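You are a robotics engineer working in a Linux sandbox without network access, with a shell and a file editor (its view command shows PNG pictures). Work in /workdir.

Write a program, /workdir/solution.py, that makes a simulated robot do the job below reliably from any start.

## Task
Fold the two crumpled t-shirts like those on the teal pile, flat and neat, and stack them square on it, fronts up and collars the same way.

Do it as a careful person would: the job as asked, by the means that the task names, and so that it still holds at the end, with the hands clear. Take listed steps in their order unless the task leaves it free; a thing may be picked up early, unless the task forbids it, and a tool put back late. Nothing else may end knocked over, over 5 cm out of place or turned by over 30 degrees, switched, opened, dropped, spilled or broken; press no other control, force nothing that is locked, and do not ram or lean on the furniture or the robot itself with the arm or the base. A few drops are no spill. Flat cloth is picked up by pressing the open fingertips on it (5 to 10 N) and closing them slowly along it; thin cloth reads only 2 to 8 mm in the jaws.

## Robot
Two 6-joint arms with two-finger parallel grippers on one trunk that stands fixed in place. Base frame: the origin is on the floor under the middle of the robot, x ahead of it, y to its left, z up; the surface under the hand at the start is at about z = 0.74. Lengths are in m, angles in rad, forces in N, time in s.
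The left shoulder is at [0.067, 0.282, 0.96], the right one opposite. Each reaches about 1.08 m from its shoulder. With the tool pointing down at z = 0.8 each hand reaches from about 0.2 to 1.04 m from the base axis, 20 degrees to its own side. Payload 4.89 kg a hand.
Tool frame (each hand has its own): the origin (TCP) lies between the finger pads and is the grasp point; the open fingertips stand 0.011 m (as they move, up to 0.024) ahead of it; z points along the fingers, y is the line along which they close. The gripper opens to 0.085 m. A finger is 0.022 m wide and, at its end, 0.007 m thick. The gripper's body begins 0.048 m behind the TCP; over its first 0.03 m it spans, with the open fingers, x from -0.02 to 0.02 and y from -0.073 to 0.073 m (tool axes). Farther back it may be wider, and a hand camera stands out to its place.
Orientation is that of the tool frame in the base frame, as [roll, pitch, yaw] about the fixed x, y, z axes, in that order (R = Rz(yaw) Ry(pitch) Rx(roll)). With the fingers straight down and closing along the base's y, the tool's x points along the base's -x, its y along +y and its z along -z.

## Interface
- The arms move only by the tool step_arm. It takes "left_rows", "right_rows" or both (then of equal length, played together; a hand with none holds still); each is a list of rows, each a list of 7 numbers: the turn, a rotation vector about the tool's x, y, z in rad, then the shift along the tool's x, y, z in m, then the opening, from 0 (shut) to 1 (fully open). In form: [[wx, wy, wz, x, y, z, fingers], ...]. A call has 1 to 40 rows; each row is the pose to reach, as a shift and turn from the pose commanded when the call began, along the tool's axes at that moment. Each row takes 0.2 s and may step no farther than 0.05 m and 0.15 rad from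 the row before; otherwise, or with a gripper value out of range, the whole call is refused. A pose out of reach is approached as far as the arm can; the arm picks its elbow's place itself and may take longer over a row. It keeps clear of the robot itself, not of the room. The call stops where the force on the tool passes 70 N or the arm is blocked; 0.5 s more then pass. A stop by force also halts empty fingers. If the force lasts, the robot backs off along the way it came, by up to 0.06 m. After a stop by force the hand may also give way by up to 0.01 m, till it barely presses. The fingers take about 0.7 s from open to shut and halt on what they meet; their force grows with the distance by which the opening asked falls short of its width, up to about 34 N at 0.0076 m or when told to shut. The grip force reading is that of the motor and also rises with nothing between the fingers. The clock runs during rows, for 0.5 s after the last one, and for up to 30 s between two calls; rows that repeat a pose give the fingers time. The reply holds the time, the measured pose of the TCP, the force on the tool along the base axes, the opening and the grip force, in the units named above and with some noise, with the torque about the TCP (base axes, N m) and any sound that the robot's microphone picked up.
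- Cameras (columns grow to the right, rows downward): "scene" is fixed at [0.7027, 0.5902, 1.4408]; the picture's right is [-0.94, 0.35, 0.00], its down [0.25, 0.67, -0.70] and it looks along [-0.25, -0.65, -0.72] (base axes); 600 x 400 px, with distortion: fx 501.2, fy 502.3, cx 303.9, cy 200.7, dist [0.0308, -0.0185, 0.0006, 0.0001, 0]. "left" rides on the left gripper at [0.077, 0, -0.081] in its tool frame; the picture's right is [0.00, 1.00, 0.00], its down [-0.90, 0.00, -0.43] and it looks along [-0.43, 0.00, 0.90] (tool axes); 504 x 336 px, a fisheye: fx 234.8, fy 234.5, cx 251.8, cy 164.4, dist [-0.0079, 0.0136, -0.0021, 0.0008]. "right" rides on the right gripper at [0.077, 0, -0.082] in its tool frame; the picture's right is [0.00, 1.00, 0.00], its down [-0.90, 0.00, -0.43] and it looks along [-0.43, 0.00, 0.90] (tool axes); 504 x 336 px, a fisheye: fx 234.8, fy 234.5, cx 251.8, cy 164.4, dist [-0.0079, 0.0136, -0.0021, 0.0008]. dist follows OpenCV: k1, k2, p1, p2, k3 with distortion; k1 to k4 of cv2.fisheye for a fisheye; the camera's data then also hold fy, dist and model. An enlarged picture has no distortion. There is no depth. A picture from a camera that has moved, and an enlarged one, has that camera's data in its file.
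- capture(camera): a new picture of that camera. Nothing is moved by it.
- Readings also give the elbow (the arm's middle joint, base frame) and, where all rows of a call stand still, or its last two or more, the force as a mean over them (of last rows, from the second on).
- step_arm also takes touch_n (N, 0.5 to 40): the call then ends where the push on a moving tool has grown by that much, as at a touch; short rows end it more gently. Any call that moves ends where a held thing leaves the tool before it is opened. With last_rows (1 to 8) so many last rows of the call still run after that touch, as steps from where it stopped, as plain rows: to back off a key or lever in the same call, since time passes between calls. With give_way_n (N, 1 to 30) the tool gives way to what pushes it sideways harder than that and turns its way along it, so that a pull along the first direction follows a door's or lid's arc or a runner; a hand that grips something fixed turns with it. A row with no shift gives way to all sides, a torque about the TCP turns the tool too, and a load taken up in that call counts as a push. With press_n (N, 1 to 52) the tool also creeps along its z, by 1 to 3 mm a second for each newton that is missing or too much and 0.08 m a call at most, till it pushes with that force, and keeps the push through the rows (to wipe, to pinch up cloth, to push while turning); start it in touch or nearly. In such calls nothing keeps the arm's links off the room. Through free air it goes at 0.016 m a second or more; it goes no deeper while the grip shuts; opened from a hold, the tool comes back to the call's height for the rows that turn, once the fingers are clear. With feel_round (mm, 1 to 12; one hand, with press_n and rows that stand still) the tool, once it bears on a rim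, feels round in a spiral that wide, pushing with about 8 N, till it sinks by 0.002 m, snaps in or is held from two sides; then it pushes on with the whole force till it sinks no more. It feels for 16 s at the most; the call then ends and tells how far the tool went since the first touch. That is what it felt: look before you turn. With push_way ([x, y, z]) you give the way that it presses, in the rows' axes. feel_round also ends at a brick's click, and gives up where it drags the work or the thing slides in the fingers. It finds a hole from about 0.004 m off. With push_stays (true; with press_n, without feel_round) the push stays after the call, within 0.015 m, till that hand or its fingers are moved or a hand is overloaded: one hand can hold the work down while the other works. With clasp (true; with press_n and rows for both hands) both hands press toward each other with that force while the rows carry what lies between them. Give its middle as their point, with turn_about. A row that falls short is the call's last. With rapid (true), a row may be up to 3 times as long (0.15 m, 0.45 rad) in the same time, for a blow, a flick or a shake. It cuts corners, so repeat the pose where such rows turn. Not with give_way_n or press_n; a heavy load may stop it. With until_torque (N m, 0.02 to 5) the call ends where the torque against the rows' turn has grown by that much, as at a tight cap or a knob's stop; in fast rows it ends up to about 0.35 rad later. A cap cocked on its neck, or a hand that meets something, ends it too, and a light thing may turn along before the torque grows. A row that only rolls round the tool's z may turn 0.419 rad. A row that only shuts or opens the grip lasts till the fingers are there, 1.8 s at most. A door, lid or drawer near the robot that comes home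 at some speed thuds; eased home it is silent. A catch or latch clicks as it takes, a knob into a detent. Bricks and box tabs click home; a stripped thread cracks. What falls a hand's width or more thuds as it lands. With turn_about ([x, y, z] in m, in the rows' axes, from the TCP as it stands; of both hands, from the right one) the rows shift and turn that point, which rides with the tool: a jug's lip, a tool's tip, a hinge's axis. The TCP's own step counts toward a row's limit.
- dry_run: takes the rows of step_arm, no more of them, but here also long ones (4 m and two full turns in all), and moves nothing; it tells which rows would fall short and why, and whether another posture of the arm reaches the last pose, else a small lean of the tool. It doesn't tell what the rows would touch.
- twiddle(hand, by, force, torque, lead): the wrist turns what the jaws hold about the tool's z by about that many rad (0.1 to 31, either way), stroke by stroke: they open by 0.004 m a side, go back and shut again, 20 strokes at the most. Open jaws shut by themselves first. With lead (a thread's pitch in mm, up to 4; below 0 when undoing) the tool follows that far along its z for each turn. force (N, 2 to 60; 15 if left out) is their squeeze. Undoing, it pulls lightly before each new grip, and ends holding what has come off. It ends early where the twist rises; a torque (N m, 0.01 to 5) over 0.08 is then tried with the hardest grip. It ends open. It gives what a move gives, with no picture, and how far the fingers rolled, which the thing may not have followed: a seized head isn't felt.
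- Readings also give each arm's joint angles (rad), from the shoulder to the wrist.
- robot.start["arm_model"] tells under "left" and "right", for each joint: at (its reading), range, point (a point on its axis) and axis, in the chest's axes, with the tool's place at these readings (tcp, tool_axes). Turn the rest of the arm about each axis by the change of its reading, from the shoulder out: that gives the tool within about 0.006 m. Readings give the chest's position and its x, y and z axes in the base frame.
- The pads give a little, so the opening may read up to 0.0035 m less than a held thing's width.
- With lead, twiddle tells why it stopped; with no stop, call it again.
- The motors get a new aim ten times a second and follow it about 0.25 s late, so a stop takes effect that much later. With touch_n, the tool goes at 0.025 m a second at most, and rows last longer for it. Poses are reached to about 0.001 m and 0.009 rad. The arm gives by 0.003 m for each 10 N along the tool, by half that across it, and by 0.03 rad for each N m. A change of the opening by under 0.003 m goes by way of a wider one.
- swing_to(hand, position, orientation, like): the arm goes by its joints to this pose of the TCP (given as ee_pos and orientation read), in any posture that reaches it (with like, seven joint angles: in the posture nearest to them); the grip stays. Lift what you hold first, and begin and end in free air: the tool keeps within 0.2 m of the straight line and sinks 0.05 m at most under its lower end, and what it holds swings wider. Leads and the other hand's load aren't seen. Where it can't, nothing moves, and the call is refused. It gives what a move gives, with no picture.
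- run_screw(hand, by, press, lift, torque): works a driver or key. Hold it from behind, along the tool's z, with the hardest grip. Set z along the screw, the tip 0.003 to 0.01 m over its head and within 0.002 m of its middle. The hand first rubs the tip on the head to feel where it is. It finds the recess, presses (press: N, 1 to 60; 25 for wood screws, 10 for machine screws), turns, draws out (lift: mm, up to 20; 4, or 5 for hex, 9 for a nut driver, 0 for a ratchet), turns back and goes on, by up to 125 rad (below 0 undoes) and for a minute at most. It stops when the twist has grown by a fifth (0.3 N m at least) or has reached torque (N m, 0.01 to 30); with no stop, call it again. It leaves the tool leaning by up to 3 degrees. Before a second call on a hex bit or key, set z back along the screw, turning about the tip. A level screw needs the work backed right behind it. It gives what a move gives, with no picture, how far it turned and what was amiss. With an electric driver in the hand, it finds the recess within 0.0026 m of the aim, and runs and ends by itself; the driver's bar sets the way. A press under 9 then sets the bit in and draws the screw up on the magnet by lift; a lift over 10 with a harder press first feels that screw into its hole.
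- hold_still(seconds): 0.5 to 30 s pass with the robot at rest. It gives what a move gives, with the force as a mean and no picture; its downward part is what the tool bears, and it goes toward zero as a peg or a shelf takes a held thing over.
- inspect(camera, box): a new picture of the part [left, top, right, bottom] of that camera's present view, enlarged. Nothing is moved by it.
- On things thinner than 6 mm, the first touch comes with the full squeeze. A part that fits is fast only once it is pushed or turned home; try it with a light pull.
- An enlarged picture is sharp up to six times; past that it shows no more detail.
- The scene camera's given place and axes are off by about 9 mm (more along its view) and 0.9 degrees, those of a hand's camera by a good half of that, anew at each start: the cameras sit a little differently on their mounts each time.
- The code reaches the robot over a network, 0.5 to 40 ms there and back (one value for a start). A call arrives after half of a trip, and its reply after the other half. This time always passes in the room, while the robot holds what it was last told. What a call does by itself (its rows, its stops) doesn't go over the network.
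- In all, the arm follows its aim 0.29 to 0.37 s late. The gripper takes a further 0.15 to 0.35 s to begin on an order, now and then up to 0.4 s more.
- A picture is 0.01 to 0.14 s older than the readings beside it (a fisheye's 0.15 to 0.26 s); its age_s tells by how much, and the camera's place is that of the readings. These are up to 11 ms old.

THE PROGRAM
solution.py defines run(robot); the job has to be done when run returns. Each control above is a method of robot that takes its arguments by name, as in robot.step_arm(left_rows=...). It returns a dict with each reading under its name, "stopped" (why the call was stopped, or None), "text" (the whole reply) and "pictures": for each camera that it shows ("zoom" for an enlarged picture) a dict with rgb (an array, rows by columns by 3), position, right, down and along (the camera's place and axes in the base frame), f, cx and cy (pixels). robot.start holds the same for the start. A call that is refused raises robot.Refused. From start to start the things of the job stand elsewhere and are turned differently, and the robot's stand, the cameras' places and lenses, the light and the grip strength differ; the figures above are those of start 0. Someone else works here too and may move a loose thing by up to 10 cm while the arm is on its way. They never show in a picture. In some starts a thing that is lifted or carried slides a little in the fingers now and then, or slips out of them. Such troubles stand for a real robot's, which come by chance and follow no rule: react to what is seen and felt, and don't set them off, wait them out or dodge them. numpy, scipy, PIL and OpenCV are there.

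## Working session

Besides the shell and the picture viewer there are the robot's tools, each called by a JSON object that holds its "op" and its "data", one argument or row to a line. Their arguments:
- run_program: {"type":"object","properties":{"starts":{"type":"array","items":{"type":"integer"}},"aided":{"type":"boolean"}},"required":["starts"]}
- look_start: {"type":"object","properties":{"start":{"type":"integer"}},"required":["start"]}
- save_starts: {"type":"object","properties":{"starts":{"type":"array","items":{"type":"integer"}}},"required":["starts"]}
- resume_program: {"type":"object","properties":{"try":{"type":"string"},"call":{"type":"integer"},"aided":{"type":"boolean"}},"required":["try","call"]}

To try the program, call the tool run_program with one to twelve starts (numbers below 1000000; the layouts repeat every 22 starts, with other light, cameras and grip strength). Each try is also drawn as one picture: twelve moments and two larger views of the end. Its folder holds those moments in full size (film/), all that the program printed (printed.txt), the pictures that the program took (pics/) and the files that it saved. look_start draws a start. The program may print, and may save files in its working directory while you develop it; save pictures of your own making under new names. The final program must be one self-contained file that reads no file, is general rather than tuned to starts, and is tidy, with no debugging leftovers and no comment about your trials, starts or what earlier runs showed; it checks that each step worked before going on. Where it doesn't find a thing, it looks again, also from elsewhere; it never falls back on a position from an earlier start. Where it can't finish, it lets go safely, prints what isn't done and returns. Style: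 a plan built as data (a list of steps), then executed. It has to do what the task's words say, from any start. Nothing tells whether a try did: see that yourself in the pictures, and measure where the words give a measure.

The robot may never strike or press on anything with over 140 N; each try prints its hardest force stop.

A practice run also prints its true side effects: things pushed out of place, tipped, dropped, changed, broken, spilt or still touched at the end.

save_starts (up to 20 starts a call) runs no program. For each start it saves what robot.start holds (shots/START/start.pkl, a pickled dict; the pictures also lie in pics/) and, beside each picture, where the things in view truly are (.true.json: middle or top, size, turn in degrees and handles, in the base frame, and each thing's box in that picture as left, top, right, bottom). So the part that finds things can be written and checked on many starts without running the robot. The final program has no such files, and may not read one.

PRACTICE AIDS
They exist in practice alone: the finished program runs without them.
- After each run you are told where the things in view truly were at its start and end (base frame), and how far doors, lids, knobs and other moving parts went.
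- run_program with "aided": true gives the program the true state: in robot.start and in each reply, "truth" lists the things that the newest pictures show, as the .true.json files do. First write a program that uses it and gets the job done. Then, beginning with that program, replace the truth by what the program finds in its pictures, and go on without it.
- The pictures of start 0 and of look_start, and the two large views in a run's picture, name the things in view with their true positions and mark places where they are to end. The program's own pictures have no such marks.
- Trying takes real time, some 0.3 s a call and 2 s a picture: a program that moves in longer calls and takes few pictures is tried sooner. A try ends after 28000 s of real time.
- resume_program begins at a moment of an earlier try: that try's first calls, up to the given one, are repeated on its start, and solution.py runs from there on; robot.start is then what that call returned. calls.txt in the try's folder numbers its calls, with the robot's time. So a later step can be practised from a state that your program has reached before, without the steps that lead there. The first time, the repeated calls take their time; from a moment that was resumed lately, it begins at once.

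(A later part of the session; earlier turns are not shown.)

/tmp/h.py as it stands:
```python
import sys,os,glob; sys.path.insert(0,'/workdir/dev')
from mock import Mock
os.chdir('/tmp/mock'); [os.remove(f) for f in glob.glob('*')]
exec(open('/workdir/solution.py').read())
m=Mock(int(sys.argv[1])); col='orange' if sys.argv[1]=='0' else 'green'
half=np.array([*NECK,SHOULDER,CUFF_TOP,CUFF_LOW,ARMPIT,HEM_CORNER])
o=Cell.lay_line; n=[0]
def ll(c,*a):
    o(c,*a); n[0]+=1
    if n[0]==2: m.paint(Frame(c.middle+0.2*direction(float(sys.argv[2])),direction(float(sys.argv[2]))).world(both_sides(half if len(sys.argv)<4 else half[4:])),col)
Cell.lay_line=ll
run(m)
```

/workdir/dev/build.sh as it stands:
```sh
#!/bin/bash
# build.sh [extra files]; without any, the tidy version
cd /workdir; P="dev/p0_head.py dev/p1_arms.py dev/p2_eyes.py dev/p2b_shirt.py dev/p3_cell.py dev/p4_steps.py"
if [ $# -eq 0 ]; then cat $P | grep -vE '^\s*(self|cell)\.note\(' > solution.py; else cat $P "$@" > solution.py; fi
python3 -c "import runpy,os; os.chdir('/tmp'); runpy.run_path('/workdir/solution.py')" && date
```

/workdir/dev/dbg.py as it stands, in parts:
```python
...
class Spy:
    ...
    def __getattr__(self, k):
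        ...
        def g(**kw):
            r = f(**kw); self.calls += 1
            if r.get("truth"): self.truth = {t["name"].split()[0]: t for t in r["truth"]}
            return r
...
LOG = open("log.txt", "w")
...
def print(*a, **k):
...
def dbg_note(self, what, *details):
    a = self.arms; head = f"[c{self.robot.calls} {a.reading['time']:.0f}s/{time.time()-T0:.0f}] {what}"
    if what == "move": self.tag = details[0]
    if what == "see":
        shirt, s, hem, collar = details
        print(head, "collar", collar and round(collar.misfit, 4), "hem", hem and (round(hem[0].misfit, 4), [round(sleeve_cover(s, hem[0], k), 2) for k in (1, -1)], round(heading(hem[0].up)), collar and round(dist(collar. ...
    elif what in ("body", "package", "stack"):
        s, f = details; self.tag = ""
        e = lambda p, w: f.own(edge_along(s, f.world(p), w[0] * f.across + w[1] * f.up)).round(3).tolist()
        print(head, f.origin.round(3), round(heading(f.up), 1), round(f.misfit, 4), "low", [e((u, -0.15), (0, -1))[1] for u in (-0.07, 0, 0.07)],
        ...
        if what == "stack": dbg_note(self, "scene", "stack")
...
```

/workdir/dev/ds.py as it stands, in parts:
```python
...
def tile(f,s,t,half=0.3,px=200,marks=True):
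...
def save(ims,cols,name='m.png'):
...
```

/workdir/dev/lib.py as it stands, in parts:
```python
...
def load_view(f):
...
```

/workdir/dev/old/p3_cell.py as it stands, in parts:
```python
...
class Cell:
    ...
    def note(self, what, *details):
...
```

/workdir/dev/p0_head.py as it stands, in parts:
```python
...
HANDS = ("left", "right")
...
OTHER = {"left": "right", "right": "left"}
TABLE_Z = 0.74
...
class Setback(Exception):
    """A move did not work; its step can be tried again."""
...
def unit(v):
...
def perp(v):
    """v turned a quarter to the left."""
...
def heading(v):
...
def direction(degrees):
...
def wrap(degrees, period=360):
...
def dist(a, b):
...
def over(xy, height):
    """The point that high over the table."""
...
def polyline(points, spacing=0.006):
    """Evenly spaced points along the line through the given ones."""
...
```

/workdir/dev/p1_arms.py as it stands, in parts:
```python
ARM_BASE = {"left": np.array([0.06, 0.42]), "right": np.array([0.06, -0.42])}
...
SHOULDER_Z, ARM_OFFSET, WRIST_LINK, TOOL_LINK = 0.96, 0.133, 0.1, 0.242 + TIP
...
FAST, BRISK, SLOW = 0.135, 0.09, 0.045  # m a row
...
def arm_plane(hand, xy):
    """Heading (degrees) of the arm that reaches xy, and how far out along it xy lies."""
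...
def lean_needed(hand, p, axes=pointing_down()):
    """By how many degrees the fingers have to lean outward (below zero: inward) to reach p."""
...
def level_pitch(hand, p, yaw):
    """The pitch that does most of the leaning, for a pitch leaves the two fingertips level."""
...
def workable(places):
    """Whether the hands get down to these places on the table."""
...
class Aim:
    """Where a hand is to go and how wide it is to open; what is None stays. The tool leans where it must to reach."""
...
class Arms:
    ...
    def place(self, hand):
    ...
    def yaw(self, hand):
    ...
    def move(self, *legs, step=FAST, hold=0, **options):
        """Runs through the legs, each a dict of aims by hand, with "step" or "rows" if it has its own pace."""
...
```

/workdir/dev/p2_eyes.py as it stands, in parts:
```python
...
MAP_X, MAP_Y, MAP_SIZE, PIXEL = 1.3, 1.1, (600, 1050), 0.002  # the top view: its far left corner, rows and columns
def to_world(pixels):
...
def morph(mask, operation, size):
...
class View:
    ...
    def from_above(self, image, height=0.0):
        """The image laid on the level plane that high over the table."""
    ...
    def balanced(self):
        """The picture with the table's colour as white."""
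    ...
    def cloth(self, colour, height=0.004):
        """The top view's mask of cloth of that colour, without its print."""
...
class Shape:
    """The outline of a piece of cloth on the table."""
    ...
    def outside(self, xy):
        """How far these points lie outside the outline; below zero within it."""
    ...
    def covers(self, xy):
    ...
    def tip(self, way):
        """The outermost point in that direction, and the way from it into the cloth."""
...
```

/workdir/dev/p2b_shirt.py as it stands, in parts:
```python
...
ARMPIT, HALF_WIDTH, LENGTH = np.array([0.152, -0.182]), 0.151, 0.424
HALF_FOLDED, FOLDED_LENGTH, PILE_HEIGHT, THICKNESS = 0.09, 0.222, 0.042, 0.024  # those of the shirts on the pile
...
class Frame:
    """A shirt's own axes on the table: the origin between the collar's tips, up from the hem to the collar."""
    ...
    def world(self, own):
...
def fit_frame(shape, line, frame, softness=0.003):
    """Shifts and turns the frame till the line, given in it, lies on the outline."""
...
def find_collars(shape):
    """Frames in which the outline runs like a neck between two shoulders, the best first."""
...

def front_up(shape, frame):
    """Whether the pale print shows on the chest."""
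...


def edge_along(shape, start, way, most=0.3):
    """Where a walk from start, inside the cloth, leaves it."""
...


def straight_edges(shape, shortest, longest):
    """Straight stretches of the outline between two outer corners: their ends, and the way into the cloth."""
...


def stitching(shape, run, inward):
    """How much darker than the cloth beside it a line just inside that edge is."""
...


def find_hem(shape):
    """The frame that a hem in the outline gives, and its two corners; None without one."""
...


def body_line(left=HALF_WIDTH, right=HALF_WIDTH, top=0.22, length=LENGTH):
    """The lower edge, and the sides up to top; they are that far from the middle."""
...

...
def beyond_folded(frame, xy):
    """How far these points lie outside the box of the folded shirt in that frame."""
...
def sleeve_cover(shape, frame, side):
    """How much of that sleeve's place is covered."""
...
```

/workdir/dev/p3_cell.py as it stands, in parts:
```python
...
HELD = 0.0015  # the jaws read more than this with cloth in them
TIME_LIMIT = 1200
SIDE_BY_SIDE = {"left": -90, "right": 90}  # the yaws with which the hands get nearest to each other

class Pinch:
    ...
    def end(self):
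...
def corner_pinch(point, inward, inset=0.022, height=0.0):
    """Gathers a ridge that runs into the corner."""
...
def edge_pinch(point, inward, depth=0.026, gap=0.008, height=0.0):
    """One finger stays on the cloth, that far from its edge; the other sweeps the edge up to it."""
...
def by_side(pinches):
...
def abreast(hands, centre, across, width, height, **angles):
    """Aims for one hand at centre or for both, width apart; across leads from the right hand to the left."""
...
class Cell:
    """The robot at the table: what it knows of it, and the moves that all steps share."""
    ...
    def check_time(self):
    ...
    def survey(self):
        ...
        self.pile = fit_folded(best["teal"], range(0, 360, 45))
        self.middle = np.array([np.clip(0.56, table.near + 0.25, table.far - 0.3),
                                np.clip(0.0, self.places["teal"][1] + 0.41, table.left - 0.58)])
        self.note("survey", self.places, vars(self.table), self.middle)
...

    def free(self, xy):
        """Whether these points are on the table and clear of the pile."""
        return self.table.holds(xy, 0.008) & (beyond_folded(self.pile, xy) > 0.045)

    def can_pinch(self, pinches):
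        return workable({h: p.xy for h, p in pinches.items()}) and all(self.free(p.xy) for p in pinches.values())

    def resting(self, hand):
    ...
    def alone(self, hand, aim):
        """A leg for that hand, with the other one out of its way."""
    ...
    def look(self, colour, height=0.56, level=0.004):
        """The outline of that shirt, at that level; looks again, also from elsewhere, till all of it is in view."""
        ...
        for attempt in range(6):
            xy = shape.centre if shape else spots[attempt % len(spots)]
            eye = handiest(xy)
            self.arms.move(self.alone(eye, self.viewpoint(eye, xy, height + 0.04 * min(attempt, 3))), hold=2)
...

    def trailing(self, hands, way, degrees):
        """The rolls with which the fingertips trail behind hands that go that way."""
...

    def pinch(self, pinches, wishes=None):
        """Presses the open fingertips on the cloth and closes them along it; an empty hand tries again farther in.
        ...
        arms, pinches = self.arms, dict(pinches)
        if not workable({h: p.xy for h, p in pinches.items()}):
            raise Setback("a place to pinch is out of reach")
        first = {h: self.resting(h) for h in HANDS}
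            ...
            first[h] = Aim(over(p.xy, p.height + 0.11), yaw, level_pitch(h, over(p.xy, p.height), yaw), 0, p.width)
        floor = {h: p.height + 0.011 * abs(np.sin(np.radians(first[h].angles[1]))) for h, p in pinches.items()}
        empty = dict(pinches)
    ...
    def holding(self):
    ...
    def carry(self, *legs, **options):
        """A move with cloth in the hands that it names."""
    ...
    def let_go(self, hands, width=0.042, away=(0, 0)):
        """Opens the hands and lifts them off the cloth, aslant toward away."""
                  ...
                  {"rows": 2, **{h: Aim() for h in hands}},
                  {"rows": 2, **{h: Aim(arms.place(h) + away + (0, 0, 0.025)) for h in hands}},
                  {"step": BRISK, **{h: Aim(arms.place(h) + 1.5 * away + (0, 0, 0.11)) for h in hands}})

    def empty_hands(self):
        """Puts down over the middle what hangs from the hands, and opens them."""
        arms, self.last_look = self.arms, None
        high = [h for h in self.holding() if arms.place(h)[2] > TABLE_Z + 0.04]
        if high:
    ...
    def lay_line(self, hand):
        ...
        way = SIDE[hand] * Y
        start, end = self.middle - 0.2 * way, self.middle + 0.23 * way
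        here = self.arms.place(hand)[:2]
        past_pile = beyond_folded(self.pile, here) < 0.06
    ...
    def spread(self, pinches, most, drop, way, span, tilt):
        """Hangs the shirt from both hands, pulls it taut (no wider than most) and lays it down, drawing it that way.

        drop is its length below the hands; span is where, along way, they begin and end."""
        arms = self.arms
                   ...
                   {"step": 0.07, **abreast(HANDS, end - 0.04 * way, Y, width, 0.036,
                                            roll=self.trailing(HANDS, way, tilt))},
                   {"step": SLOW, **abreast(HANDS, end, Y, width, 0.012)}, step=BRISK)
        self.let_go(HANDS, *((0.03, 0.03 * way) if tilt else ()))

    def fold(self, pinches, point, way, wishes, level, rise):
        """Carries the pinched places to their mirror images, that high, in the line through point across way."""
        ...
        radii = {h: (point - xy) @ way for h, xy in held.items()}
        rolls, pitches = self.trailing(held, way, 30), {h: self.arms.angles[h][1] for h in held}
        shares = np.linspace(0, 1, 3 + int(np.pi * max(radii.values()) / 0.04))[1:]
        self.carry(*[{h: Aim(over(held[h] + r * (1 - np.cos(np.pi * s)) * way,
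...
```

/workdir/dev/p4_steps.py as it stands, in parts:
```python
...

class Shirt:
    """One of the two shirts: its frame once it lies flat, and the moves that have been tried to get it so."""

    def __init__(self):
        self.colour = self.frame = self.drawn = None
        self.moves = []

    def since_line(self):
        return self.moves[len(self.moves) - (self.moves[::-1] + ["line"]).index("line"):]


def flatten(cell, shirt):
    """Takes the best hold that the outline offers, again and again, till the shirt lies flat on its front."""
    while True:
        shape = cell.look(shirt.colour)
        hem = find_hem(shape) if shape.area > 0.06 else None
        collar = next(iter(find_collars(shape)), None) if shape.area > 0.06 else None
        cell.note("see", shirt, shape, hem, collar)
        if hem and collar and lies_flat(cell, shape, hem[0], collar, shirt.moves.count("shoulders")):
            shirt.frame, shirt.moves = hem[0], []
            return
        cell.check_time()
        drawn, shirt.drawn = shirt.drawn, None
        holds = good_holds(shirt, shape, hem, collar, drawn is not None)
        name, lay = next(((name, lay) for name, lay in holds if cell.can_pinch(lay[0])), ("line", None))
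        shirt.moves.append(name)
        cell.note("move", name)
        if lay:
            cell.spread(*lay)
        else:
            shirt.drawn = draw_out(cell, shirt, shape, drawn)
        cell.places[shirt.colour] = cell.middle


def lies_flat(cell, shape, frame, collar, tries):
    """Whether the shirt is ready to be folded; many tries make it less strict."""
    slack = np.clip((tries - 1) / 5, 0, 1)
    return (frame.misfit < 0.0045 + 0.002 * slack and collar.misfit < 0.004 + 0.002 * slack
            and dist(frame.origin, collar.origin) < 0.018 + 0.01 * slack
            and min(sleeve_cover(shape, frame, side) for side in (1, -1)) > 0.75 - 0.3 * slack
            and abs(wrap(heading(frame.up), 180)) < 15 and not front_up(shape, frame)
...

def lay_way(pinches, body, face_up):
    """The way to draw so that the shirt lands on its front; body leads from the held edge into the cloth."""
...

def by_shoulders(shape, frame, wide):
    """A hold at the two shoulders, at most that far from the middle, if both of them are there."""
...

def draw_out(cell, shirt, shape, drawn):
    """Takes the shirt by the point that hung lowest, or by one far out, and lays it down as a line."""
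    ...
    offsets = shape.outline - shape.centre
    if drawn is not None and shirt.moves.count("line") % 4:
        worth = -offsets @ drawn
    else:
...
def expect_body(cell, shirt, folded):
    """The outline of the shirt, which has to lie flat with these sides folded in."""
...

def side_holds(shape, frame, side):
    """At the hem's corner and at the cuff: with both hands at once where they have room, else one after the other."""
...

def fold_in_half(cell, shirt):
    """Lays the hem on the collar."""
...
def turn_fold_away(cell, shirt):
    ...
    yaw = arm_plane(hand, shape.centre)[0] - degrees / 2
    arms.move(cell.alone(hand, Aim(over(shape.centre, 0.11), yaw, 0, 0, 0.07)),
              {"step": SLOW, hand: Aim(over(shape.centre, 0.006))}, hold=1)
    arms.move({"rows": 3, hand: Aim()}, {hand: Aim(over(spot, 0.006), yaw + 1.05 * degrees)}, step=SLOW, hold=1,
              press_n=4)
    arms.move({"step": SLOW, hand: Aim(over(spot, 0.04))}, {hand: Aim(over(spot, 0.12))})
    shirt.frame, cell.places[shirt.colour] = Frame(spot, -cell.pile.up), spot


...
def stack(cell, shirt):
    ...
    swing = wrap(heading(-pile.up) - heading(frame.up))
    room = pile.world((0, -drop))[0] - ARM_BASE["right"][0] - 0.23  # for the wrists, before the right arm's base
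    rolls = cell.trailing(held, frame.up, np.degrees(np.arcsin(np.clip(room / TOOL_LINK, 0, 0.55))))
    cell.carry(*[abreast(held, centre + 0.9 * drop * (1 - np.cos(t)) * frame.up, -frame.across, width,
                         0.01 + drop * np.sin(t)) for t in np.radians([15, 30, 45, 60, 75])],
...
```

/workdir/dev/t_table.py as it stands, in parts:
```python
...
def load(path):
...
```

```bash
cd /workdir; cp -r dev/p*.py dev/old/ 2>/dev/null; mkdir -p dev/v13; cp dev/p*.py dev/v13/; python3 - <<'EOF'
def sub(p, pairs):
    s=open(p).read()
    for a,b in pairs:
        if isinstance(a,tuple):
            i=s.index(a[0]); j=s.index(a[1],i); s=s[:i]+b+s[j:]
        else:
            assert s.count(a)==1,(p,a,s.count(a)); s=s.replace(a,b)
    open(p,'w').write(s)

sub('dev/p2b_shirt.py',[
(("def front_up","def edge_along"),'''def print_spots(shape):
    """The points of the pale print that show."""
    pale = morph(shape.mask, cv2.MORPH_ERODE, 5) & ~shape.view.cloth(shape.colour, shape.height) \\
        & (shape.view.from_above(shape.view.balanced(), shape.height).min(2) > 0.35)
    return to_world(np.argwhere(pale)[:, ::-1])


def front_up(shape, frame=None, top=0.07):
    """Whether the print shows on the chest, from top down; without a frame, whether it shows at all."""
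    spots = print_spots(shape)
    if frame:
        across, up = frame.own(spots).T
        spots = spots[(np.abs(across) < 0.08) & (-0.25 < up) & (up < -top)]
    return len(spots) * PIXEL ** 2 > 0.00016


'''),
(("def straight_edges","def stitching"),'''Edge = namedtuple("Edge", "run inward")  # a stretch of the outline, and the way from it into the cloth


def straight_edges(shape, shortest, longest):
    """The straight stretches of the outline that lie between two outer corners."""
    ring = polyline(np.vstack([shape.outline, shape.outline[:1]]), 0.003)[:-1]
    bulge = shape.covers(ring[:, None] + 0.02 * direction(np.arange(0, 360, 10)).T).mean(1)
    bulge = (np.roll(bulge, 1) + 2 * bulge + np.roll(bulge, -1)) / 4
    corners = [i for i in range(len(ring)) if bulge[i] < 0.37 and bulge[i] <= np.roll(bulge, 6 - i)[:13].min()]
    edges = []
    for i in corners:
        for j in corners:
            run = np.roll(ring, -i, 0)[:(j - i) % len(ring) + 1]
            if shortest < dist(ring[i], ring[j]) < longest and len(run) * 0.003 < 1.25 * dist(ring[i], ring[j]):
                inward = perp(unit(run[-12] - run[11]))
                inward *= 1 if shape.covers(run[len(run) // 2] + 0.01 * inward) else -1
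                if np.ptp(run[11:-11] @ inward) < 0.014:
                    edges.append(Edge(run, inward))
    return edges


'''),
(("def find_hem","def body_line"),'''def find_hem(shape, crease=None):
    """The edge that is as long as a hem, or None; an edge that faces the way crease is known to be a fold."""
    edges = [e for e in straight_edges(shape, 0.255, 0.33) if crease is None or e.inward @ crease > -0.9]
    return max(edges, key=lambda edge: stitching(shape, *edge), default=None)


def hem_frame(hem):
    return Frame((hem.run[0] + hem.run[-1]) / 2 + LENGTH * hem.inward, hem.inward)


'''),
])

sub('dev/p3_cell.py',[
("np.clip(0.56, table.near + 0.25, table.far - 0.3)","np.clip(0.56, table.near + 0.245, table.far - 0.38)"),
('self.places["teal"][1] + 0.41, table.left - 0.58)','self.places["teal"][1] + 0.37, table.left - 0.58)'),
(('    def free(self, xy):','    def can_pinch'),'''    def free(self, xy):
        """Whether this point is on the table, clear of the pile, and leaves a hand room before the wall."""
        return self.table.holds(xy, 0.008) and xy[0] < self.table.far - WALL_GAP \\
            and beyond_folded(self.pile, xy) > 0.045

'''),
("TIME_LIMIT = 1200\n","WALL_GAP = 0.11  # what a hand with its camera, or a wrist, takes up\nNEAREST_WRIST = 0.21  # ahead of the robot's middle\nTIME_LIMIT = 1200\n"),
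("            xy = shape.centre if shape else spots[attempt % len(spots)]\n","            xy = np.minimum(shape.centre if shape else spots[attempt % len(spots)], (self.table.far - WALL_GAP, 1.0))\n"),
(('    def trailing(self','    def pinch(self'),'''    def trailing(self, ends, way, degrees, nearest=NEAREST_WRIST):
        """The rolls with which the fingertips trail behind hands that go that way, if their wrists have room."""
        xs = [xy[0] for xy in ends.values()]
        room = self.table.far - WALL_GAP + 0.02 - max(xs) if way[0] > 0 else min(xs) - nearest
        degrees = min(degrees, np.degrees(np.arcsin(np.clip(room / (TOOL_LINK * abs(way[0]) + 1e-6), 0, 1))))
        return {h: -degrees * float(way @ direction(self.arms.yaw(h) + 90)) for h in ends}

'''),
(('        if not workable({h: p.xy for h, p in pinches.items()}):\n            raise Setback("a place','        floor = {'),'''        if not workable({h: p.xy for h, p in pinches.items()}) or \\
                max(p.xy[0] for p in pinches.values()) > self.table.far - WALL_GAP:
            raise Setback("a place to pinch is out of reach")
        wishes = wishes or {h: arm_plane(h, p.xy)[0] for h, p in pinches.items()}
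        yaws = {h: wishes[h] + wrap(heading(p.across) - 90 - wishes[h], 180) for h, p in pinches.items()}
        pitches = {h: level_pitch(h, over(p.xy, p.height), yaws[h]) for h, p in pinches.items()}
        if np.ptp(list(yaws.values())) < 20:  # hands that face the same way lean alike, so as not to meet
            pitches = dict.fromkeys(pitches, max(pitches.values(), key=abs))
        first = {h: Aim(over(pinches[h].xy, pinches[h].height + 0.11), yaws[h], pitches[h], 0, pinches[h].width)
                 if h in pinches else self.resting(h) for h in HANDS}
'''),
("abs(np.sin(np.radians(first[h].angles[1])))","abs(np.sin(np.radians(pitches[h])))"),
(('                  {"rows": 2, **{h: Aim(arms.place(h) + away + (0, 0, 0.025))','    def empty_hands'),'''                  {"rows": 2, **{h: Aim(arms.place(h) + away + (0, 0, 0.025), roll=0.7 * arms.angles[h][2])
                                 for h in hands}},
                  {"step": BRISK, **{h: Aim(arms.place(h) + 1.3 * away + (0, 0, 0.11), roll=0) for h in hands}})

'''),
(('        high = [h for h in self.holding()','        low = ['),'''        high = [h for h in self.holding() if arms.place(h)[2] > TABLE_Z + 0.16]
        if high:
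            idle = {h: self.resting(h) for h in HANDS if h not in high}
            arms.move({**idle, **{h: Aim(over(arms.place(h), 0.45), pitch=0, roll=0) for h in high}},
                      abreast(high, self.middle + 0.2 * X, Y, 0.3 * (len(high) - 1), 0.45),
                      abreast(high, self.middle - 0.15 * X, Y, 0.3 * (len(high) - 1), 0.04), step=BRISK)
'''),
("        start, end = self.middle - 0.2 * way, self.middle + 0.23 * way\n","        centre = np.maximum(self.middle, (0, self.pile.origin[1] + 0.42))\n        start, end = centre - 0.2 * way, centre + 0.23 * way\n"),
("roll=self.trailing(HANDS, way, tilt))},","roll=self.trailing(dict.fromkeys(HANDS, end), way, tilt))},"),
("        rolls, pitches = self.trailing(held, way, 30), {h: self.arms.angles[h][1] for h in held}\n","        rolls = self.trailing({h: held[h] + 2 * radii[h] * way for h in held}, way, 30)\n        pitches = {h: self.arms.angles[h][1] for h in held}\n"),
])

sub('dev/p4_steps.py',[
(("class Shirt:","def lay_way"),'''class Shirt:
    """One of the two shirts: its frame once it lies flat, and the moves that have been tried to get it so."""

    def __init__(self):
        self.colour = self.frame = None
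        self.moves = []
        self.drawn = None  # the way that the last move drew it

    def last(self, count=1):
        return self.moves[-count:]


def flatten(cell, shirt):
    """Takes the best hold that the outline offers, again and again, till the shirt lies flat on its front."""
    while True:
        shape = cell.look(shirt.colour)
        drawn, shirt.drawn = shirt.drawn, None
        by_tips = drawn is not None and shirt.last() == ["ends"]
        hem = find_hem(shape, drawn if by_tips else None) if shape.area > 0.06 or by_tips else None
        collar = next(iter(find_collars(shape)), None) if shape.area > 0.06 else None
        frame = hem and fit_frame(shape, body_line(), hem_frame(hem))
        cell.note("see", shirt, shape, frame, collar)
        if frame and collar and lies_flat(cell, shape, frame, collar, shirt.moves.count("hem")):
            shirt.frame, shirt.moves = frame, []
            return
        cell.check_time()
        holds = good_holds(shirt, shape, hem, frame, collar, drawn) if "line" in (["line"] + shirt.moves)[-8:] else []
        name, lay = next(((name, lay) for name, lay in holds if cell.can_pinch(lay.pinches)), ("line", None))
        shirt.moves.append(name)
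        cell.note("move", name)
        shirt.drawn = cell.spread(*lay) if lay else draw_out(cell, shirt, shape, drawn)
        cell.places[shirt.colour] = cell.middle


def lies_flat(cell, shape, frame, collar, tries):
    """Whether the shirt is ready to be folded; many tries make it less strict."""
    slack = np.clip((tries - 1) / 4, 0, 1)
    askew, short = np.abs(frame.own(collar.origin))
    return (frame.misfit < 0.0075 and collar.misfit < 0.0035 + 0.002 * slack
            and askew < 0.015 + 0.008 * slack and short < 0.024
            and min(sleeve_cover(shape, frame, side) for side in (1, -1)) > 0.42 - 0.15 * slack
            and abs(wrap(heading(frame.up), 180)) < 15 and not front_up(shape, frame)
            and all(cell.can_pinch(side_pinches(shape, frame, side)) for side in (1, -1)))


Lay = namedtuple("Lay", "pinches most drop way span tilt")  # the arguments of Cell.spread


def good_holds(shirt, shape, hem, frame, collar, drawn):
    """The two-handed holds worth trying, the best first. A hold at the hem leaves the body flattest."""
    if hem:
        tops = [frame.own(edge_along(shape, frame.world((u, -0.2)), frame.up))[1] for u in (-0.11, 0.11)]
        upright = min(tops) > -0.065 and frame.misfit < 0.009
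        tucked = min(sleeve_cover(shape, frame, side) for side in (1, -1)) < 0.42 and not front_up(shape, frame)
        if upright and (shirt.last(2) == ["hem"] * 2 or shirt.last() == ["hem"] and tucked):
            yield from by_shoulders(shape, frame)
        if shirt.last(3) != ["hem"] * 3:
            yield "hem", by_hem(shape, hem)
    if collar and collar.misfit < (0.0045 if shape.area < 0.11 else 0.006) and shirt.last(2) != ["shoulders"] * 2:
        yield from by_shoulders(shape, collar)
    if drawn is None:
        return
    if shirt.last() == ["ends"]:
        yield from by_apex(shape, drawn)
    elif shirt.last() != ["line"]:
        yield from by_low_corners(shape, drawn)
    elif shirt.moves.count("line") >= 2 and dist(*shape.ends()) > 0.41:
        yield "ends", Lay(by_side([corner_pinch(*shape.tip(k * Y)) for k in (1, -1)]), 0.54, 0.36, -X, (-0.22, 0.19), 0)


'''),
(("def by_shoulders","def draw_out"),'''def by_shoulders(shape, frame):
    """A hold at the two shoulders, if both of them are there."""
    outs = [min(0.15, abs(frame.own(edge_along(shape, frame.world((0, -0.105)), k * frame.across))[0]) - 0.025)
            for k in (1, -1)]
    if min(outs) > 0.1:
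        pinches = by_side([edge_pinch(edge_along(shape, frame.world((k * out, -0.105)), frame.up), -frame.up, 0.028)
                           for k, out in zip((1, -1), outs)])
        below = np.mean([frame.own(p.xy)[1] for p in pinches.values()])
        way = lay_way(pinches, -frame.up, front_up(shape, frame))
        yield "shoulders", Lay(pinches, sum(outs) + 0.05, LENGTH + 0.03 + below, way, (-0.22, LENGTH / 2 + below), 30)


def by_hem(shape, hem):
    """A hold at the hem, as near to its corners as there is cloth for the inner fingers."""
    points = [next((p for p in run[8:20] if shape.outside(p + 0.028 * hem.inward) < -0.006), run[20])
              for run in (hem.run, hem.run[::-1])]
    pinches = by_side([edge_pinch(point, hem.inward) for point in points])
    way = lay_way(pinches, hem.inward, front_up(shape, hem_frame(hem), 0.135))
    return Lay(pinches, 2 * HALF_WIDTH, LENGTH, way, (-0.2, 0.2), 30)


def by_corners(shape, tips):
    """A hold at two corners of the outline: those of the hem or, if they are far apart, the two sleeves."""
    pinches = by_side([corner_pinch(*tip) for tip in tips])
    way = lay_way(pinches, shape.centre - tips[0][0], front_up(shape))
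    return "corners", Lay(pinches, 0.48, 0.36 if dist(tips[0][0], tips[1][0]) > 0.36 else LENGTH, way, (-0.2, 0.19), 0)


def by_apex(shape, drawn):
    """A shirt held by its ends lands as a triangle. Its apex is a sleeve, or the hem's corner if a side is straight."""
    apex = shape.tip(-drawn)
    ends = sorted((shape.tip(unit(k * Y + 0.3 * drawn)) for k in (1, -1)), key=lambda end: dist(end[0], apex[0]))
    short = polyline([apex[0], ends[0][0]])
    if dist(short[0], short[-1]) > 0.21 and np.abs(shape.outside(short)).max() < 0.018:
        yield by_corners(shape, (apex, ends[0]))
    if dist(ends[1][0], apex[0]) > 0.25:
        yield by_corners(shape, (apex, ends[1]))


def by_low_corners(shape, drawn):
    """A hold at the two corners that hung lowest."""
    tips = [shape.tip(unit(k * 0.6 * Y - drawn)) for k in (1, -1)]
    if shape.area > 0.075 and dist(tips[0][0], tips[1][0]) > 0.22:
        yield by_corners(shape, tips)


'''),
('    if drawn is not None and shirt.moves.count("line") % 4:\n','    if drawn is not None and shirt.moves.count("line") % 4 and shirt.last(2) == ["line"] * 2:\n'),
(("def side_holds","def fold_in_half"),'''def side_pinches(shape, frame, side):
    """At the sleeve and, as near to the hem as the other hand reaches, at the side."""
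    out = side * frame.across
    own = "left" if out[1] > 0 else "right"
    beside = np.abs(frame.own(shape.outline)[:, 1] + 0.122) < 0.016
    cuff = shape.outline[np.argmax(np.where(beside, shape.outline @ out, -np.inf))]
    hem = frame.own(edge_along(shape, frame.world((side * 0.125, -0.3)), -frame.up))[1]
    for up in hem + np.arange(0.022, 0.11, 0.012):
        edge = frame.world((frame.own(edge_along(shape, frame.world((0, max(up, -0.385))), out))[0], up))
        if lean_needed(OTHER[own], over(edge, 0)) < 31:
            break
    return {own: edge_pinch(cuff - 0.006 * frame.up, -out, 0.03), OTHER[own]: edge_pinch(edge, -out, 0.024)}


def fold_side(cell, shirt, side, folded):
    shape, frame = expect_body(cell, shirt, folded), shirt.frame
    cell.fold(side_pinches(shape, frame, side), frame.world((side * (HALF_FOLDED - 0.002), 0)), -side * frame.across,
              dict.fromkeys(HANDS, 0), 0.018, 0.8)


'''),
(('    arms.move(cell.alone(hand, Aim(over(shape.centre, 0.11), yaw','    arms.move({"step": SLOW, hand: Aim(over(spot, 0.04))}'),'''    arms.move(cell.alone(hand, Aim(over(shape.centre, 0.11), yaw, 0, 0, 0.07)),
              {"step": SLOW, hand: Aim(over(shape.centre, 0.022))})
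    arms.move({hand: Aim(over(shape.centre, 0.004))}, step=SLOW, touch_n=2.5)
    level = arms.place(hand)[2] - TABLE_Z
    arms.move({"rows": 3, hand: Aim()}, {hand: Aim(over(spot, level), yaw + 1.05 * degrees)}, step=SLOW, hold=1,
              press_n=4)
'''),
(("    room = pile.world((0, -drop))[0]","    cell.carry(*[abreast(held, centre + 0.9"),'''    rolls = cell.trailing(dict.fromkeys(held, pile.world((0, -drop))), frame.up, 32, ARM_BASE["right"][0] + 0.23)
'''),
])
sub('dev/p3_cell.py',[
("        self.let_go(HANDS, *((0.03, 0.03 * way) if tilt else ()))\n","        self.let_go(HANDS, *((0.03, 0.03 * way) if tilt else ()))\n        return way\n"),
("drop is its length below the hands; span is where, along way, they begin and end.","drop is its length below the hands; span is where, along way, they begin and end. Gives way back."),
])
sub('dev/dbg.py',[
('''hem and (round(hem[0].misfit, 4), [round(sleeve_cover(s, hem[0], k), 2) for k in (1, -1)], round(heading(hem[0].up)), collar and round(dist(collar.origin, hem[0].origin), 3), bool(front_up(s, hem[0])))''','''hem and (round(hem.misfit, 4), [round(sleeve_cover(s, hem, k), 2) for k in (1, -1)], round(heading(hem.up)), collar and hem.own(collar.origin).round(3).tolist(), bool(front_up(s, hem)))'''),
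('''            if r.get("truth")''','''            if r.get("stopped") and "changed by" not in r["stopped"]: print(f"[c{self.calls} {r['time']:.0f}s/0] STOP", r["stopped"][:200], r["left_ee_pos"], r["right_ee_pos"], file=LOG)
            if r.get("truth")'''),
])
EOF
grep -n "tip(" dev/p4_steps.py | head -3; dev/build.sh dev/dbg.py
cat > /tmp/t.py <<'EOF'
import os
exec(open('/workdir/dev/ds.py').read())
D=pickle.load(open('/tmp/D.pkl','rb')); E=pickle.load(open('/tmp/ends.pkl','rb'))
ims=[]
for f,tag,c in D:
    if not (tag=='ends' or (f in E and re.search('00[678].*v(05|07|09|11|10)',f))): continue
    v,col,t,T=load_view(f); s=Shape(v,col,c,0.004)
    if s.area>0.112 or abs(np.ptp(s.outline[:,1]))<0.41: continue
    sh=Shirt(); sh.moves=['line','line','ends']; drawn=-X
    hem=find_hem(s,drawn); collar=next(iter(find_collars(s)),None) if s.area>0.06 else None
    frame=hem and fit_frame(s,body_line(),hem_frame(hem))
    im,P=tile(f,s,t,0.31,220)
    name,lay=next(iter(good_holds(sh,s,hem,frame,collar,drawn)),('line',None))
    if lay:
        for p in lay.pinches.values(): cv2.line(im,P(p.xy-p.across*p.width/2),P(p.xy+p.across*p.width/2),(255,0,255),2)
        body=s.centre-lay.pinches['left'].xy
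        name+=' FRONT' if np.allclose(lay.way,lay_way(lay.pinches,body,True)) else ' back'
    cv2.putText(im,name,(2,212),0,0.55,(255,0,0),2); ims.append(im)
print(len(ims)); save(ims[:63],9)
EOF
time python3 /tmp/t.py
```

```text
70:        yield "ends", Lay(by_side([corner_pinch(*shape.tip(k * Y)) for k in (1, -1)]), 0.54, 0.36, -X, (-0.22, 0.19), 0)
109:    apex = shape.tip(-drawn)
110:    ends = sorted((shape.tip(unit(k * Y + 0.3 * drawn)) for k in (1, -1)), key=lambda end: dist(end[0], apex[0]))
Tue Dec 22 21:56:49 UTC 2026
50
real	0m20.327s
user	0m20.722s
sys	0m0.912s
```

View /workdir/m.png

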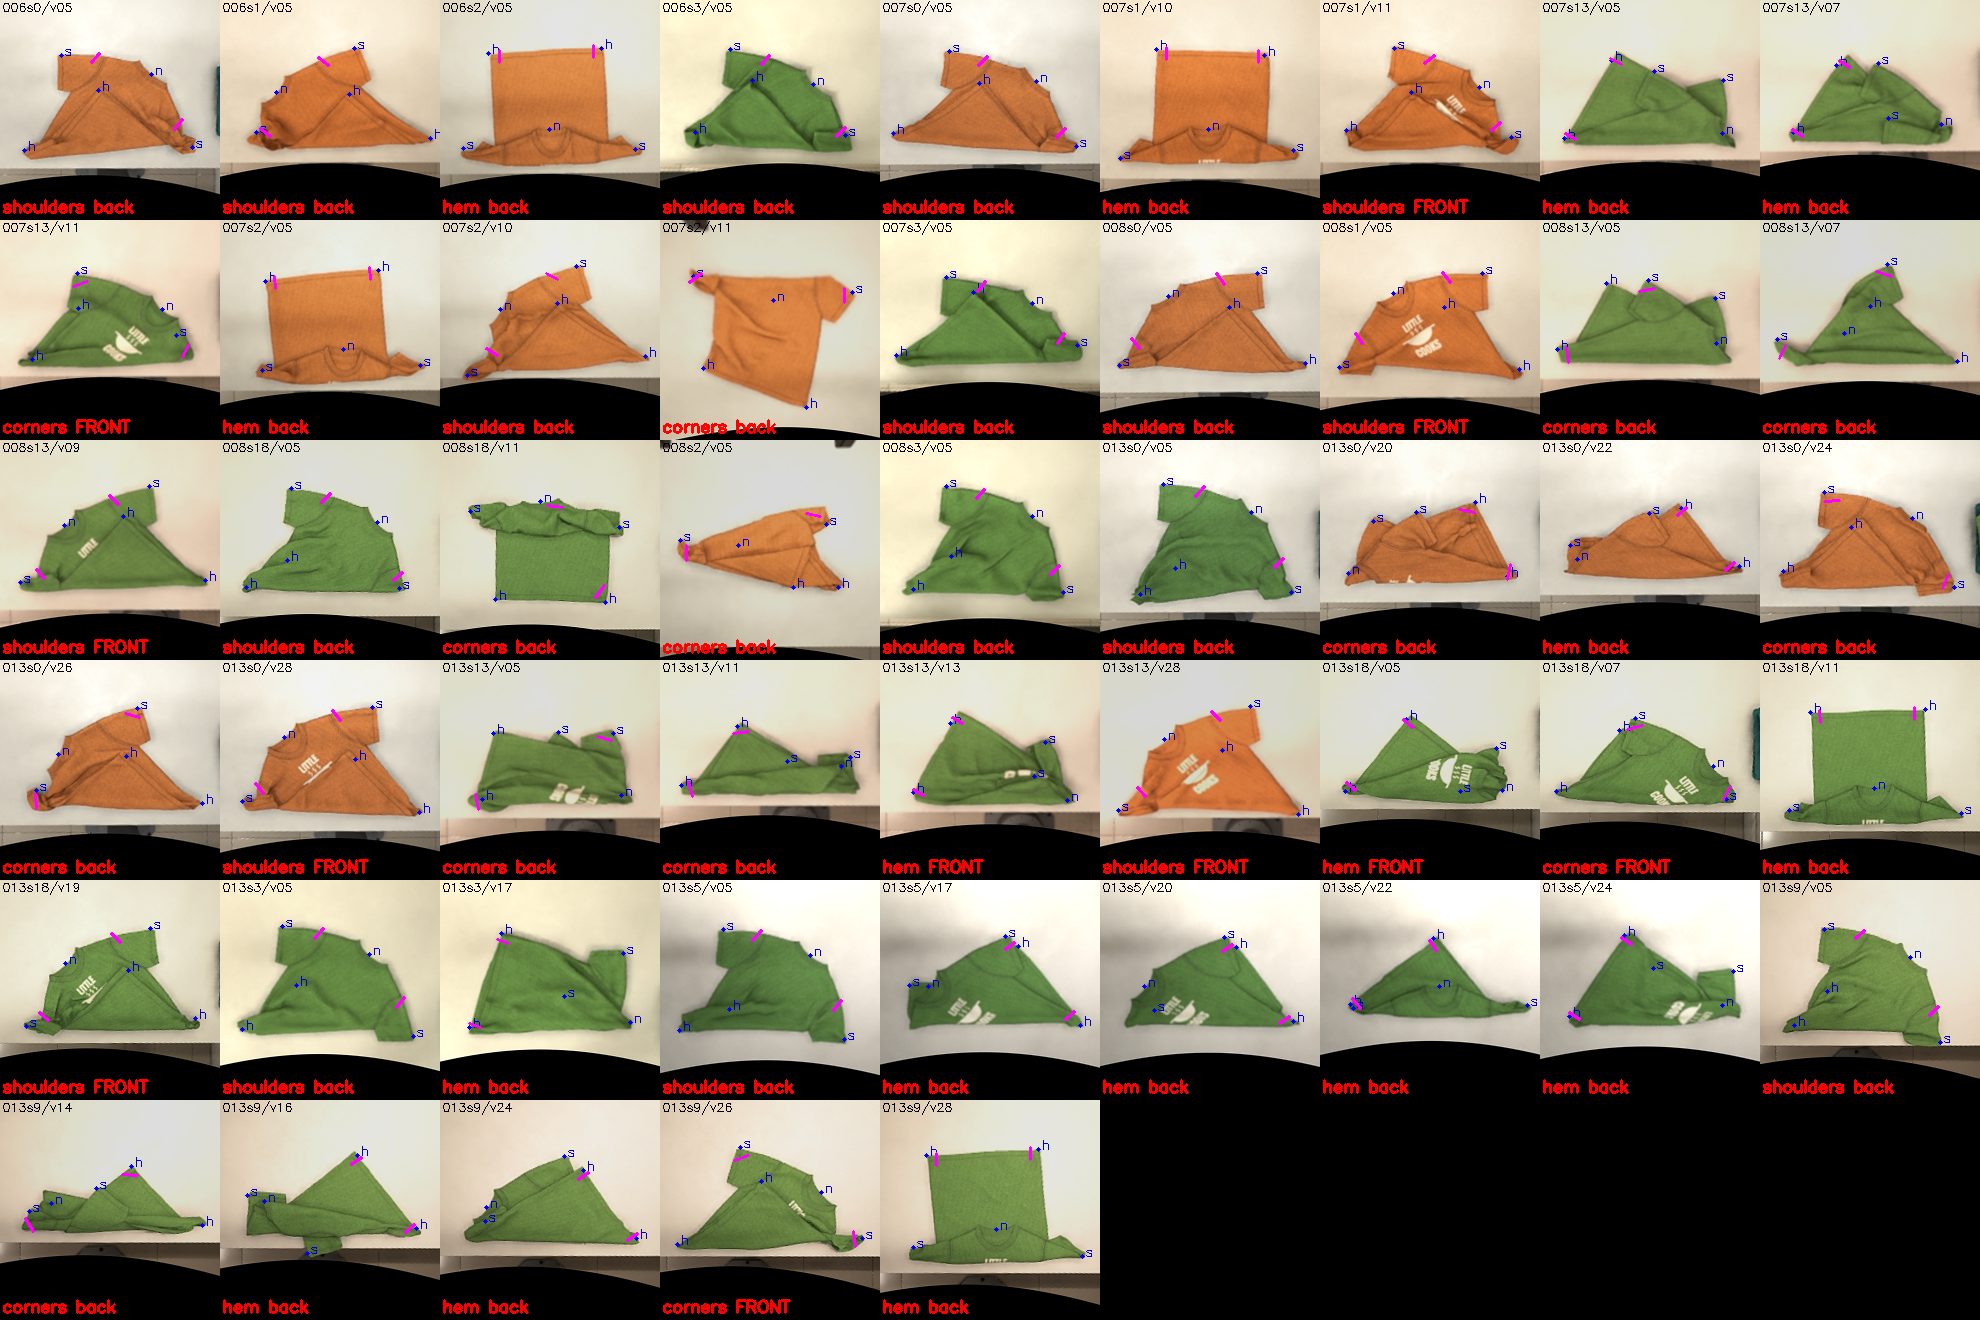

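```bash
cd /workdir && ls && ls dev && wc -l dev/p*.py dev/dbg.py dev/h.py && cat dev/build.sh
```

```text
dev
m.png
m2.png
m3.png
m_hand.png
m_scene.png
pics
runs
shots
solution.py
start0
base.py
big.py
build.sh
cal_eval.py
cal_test.py
dbg.py
ds.py
e1.py
e2.py
e2lib.py
e3.py
e4.py
e5.py
e6.py
e7.py
e8.py
f1.py
f2.py
h.py
lg.py
lib.py
mock.py
mont.py
old
p0_head.py
p1_arms.py
p2_eyes.py
p2b_shirt.py
p3_cell.py
p4_steps.py
sheet.py
st.py
state.py
t_collar.py
t_hem.py
t_table.py
v13
vis.py
   76 dev/p0_head.py
  157 dev/p1_arms.py
  215 dev/p2_eyes.py
  170 dev/p2b_shirt.py
  270 dev/p3_cell.py
  352 dev/p4_steps.py
   60 dev/dbg.py
   34 dev/h.py
 1334 total
#!/bin/bash
# build.sh [extra files]; without any, the tidy version
cd /workdir; P="dev/p0_head.py dev/p1_arms.py dev/p2_eyes.py dev/p2b_shirt.py dev/p3_cell.py dev/p4_steps.py"
if [ $# -eq 0 ]; then cat $P | grep -vE '^\s*(self|cell)\.note\(' > solution.py; else cat $P "$@" > solution.py; fi
python3 -c "import runpy,os; os.chdir('/tmp'); runpy.run_path('/workdir/solution.py')" && date
```

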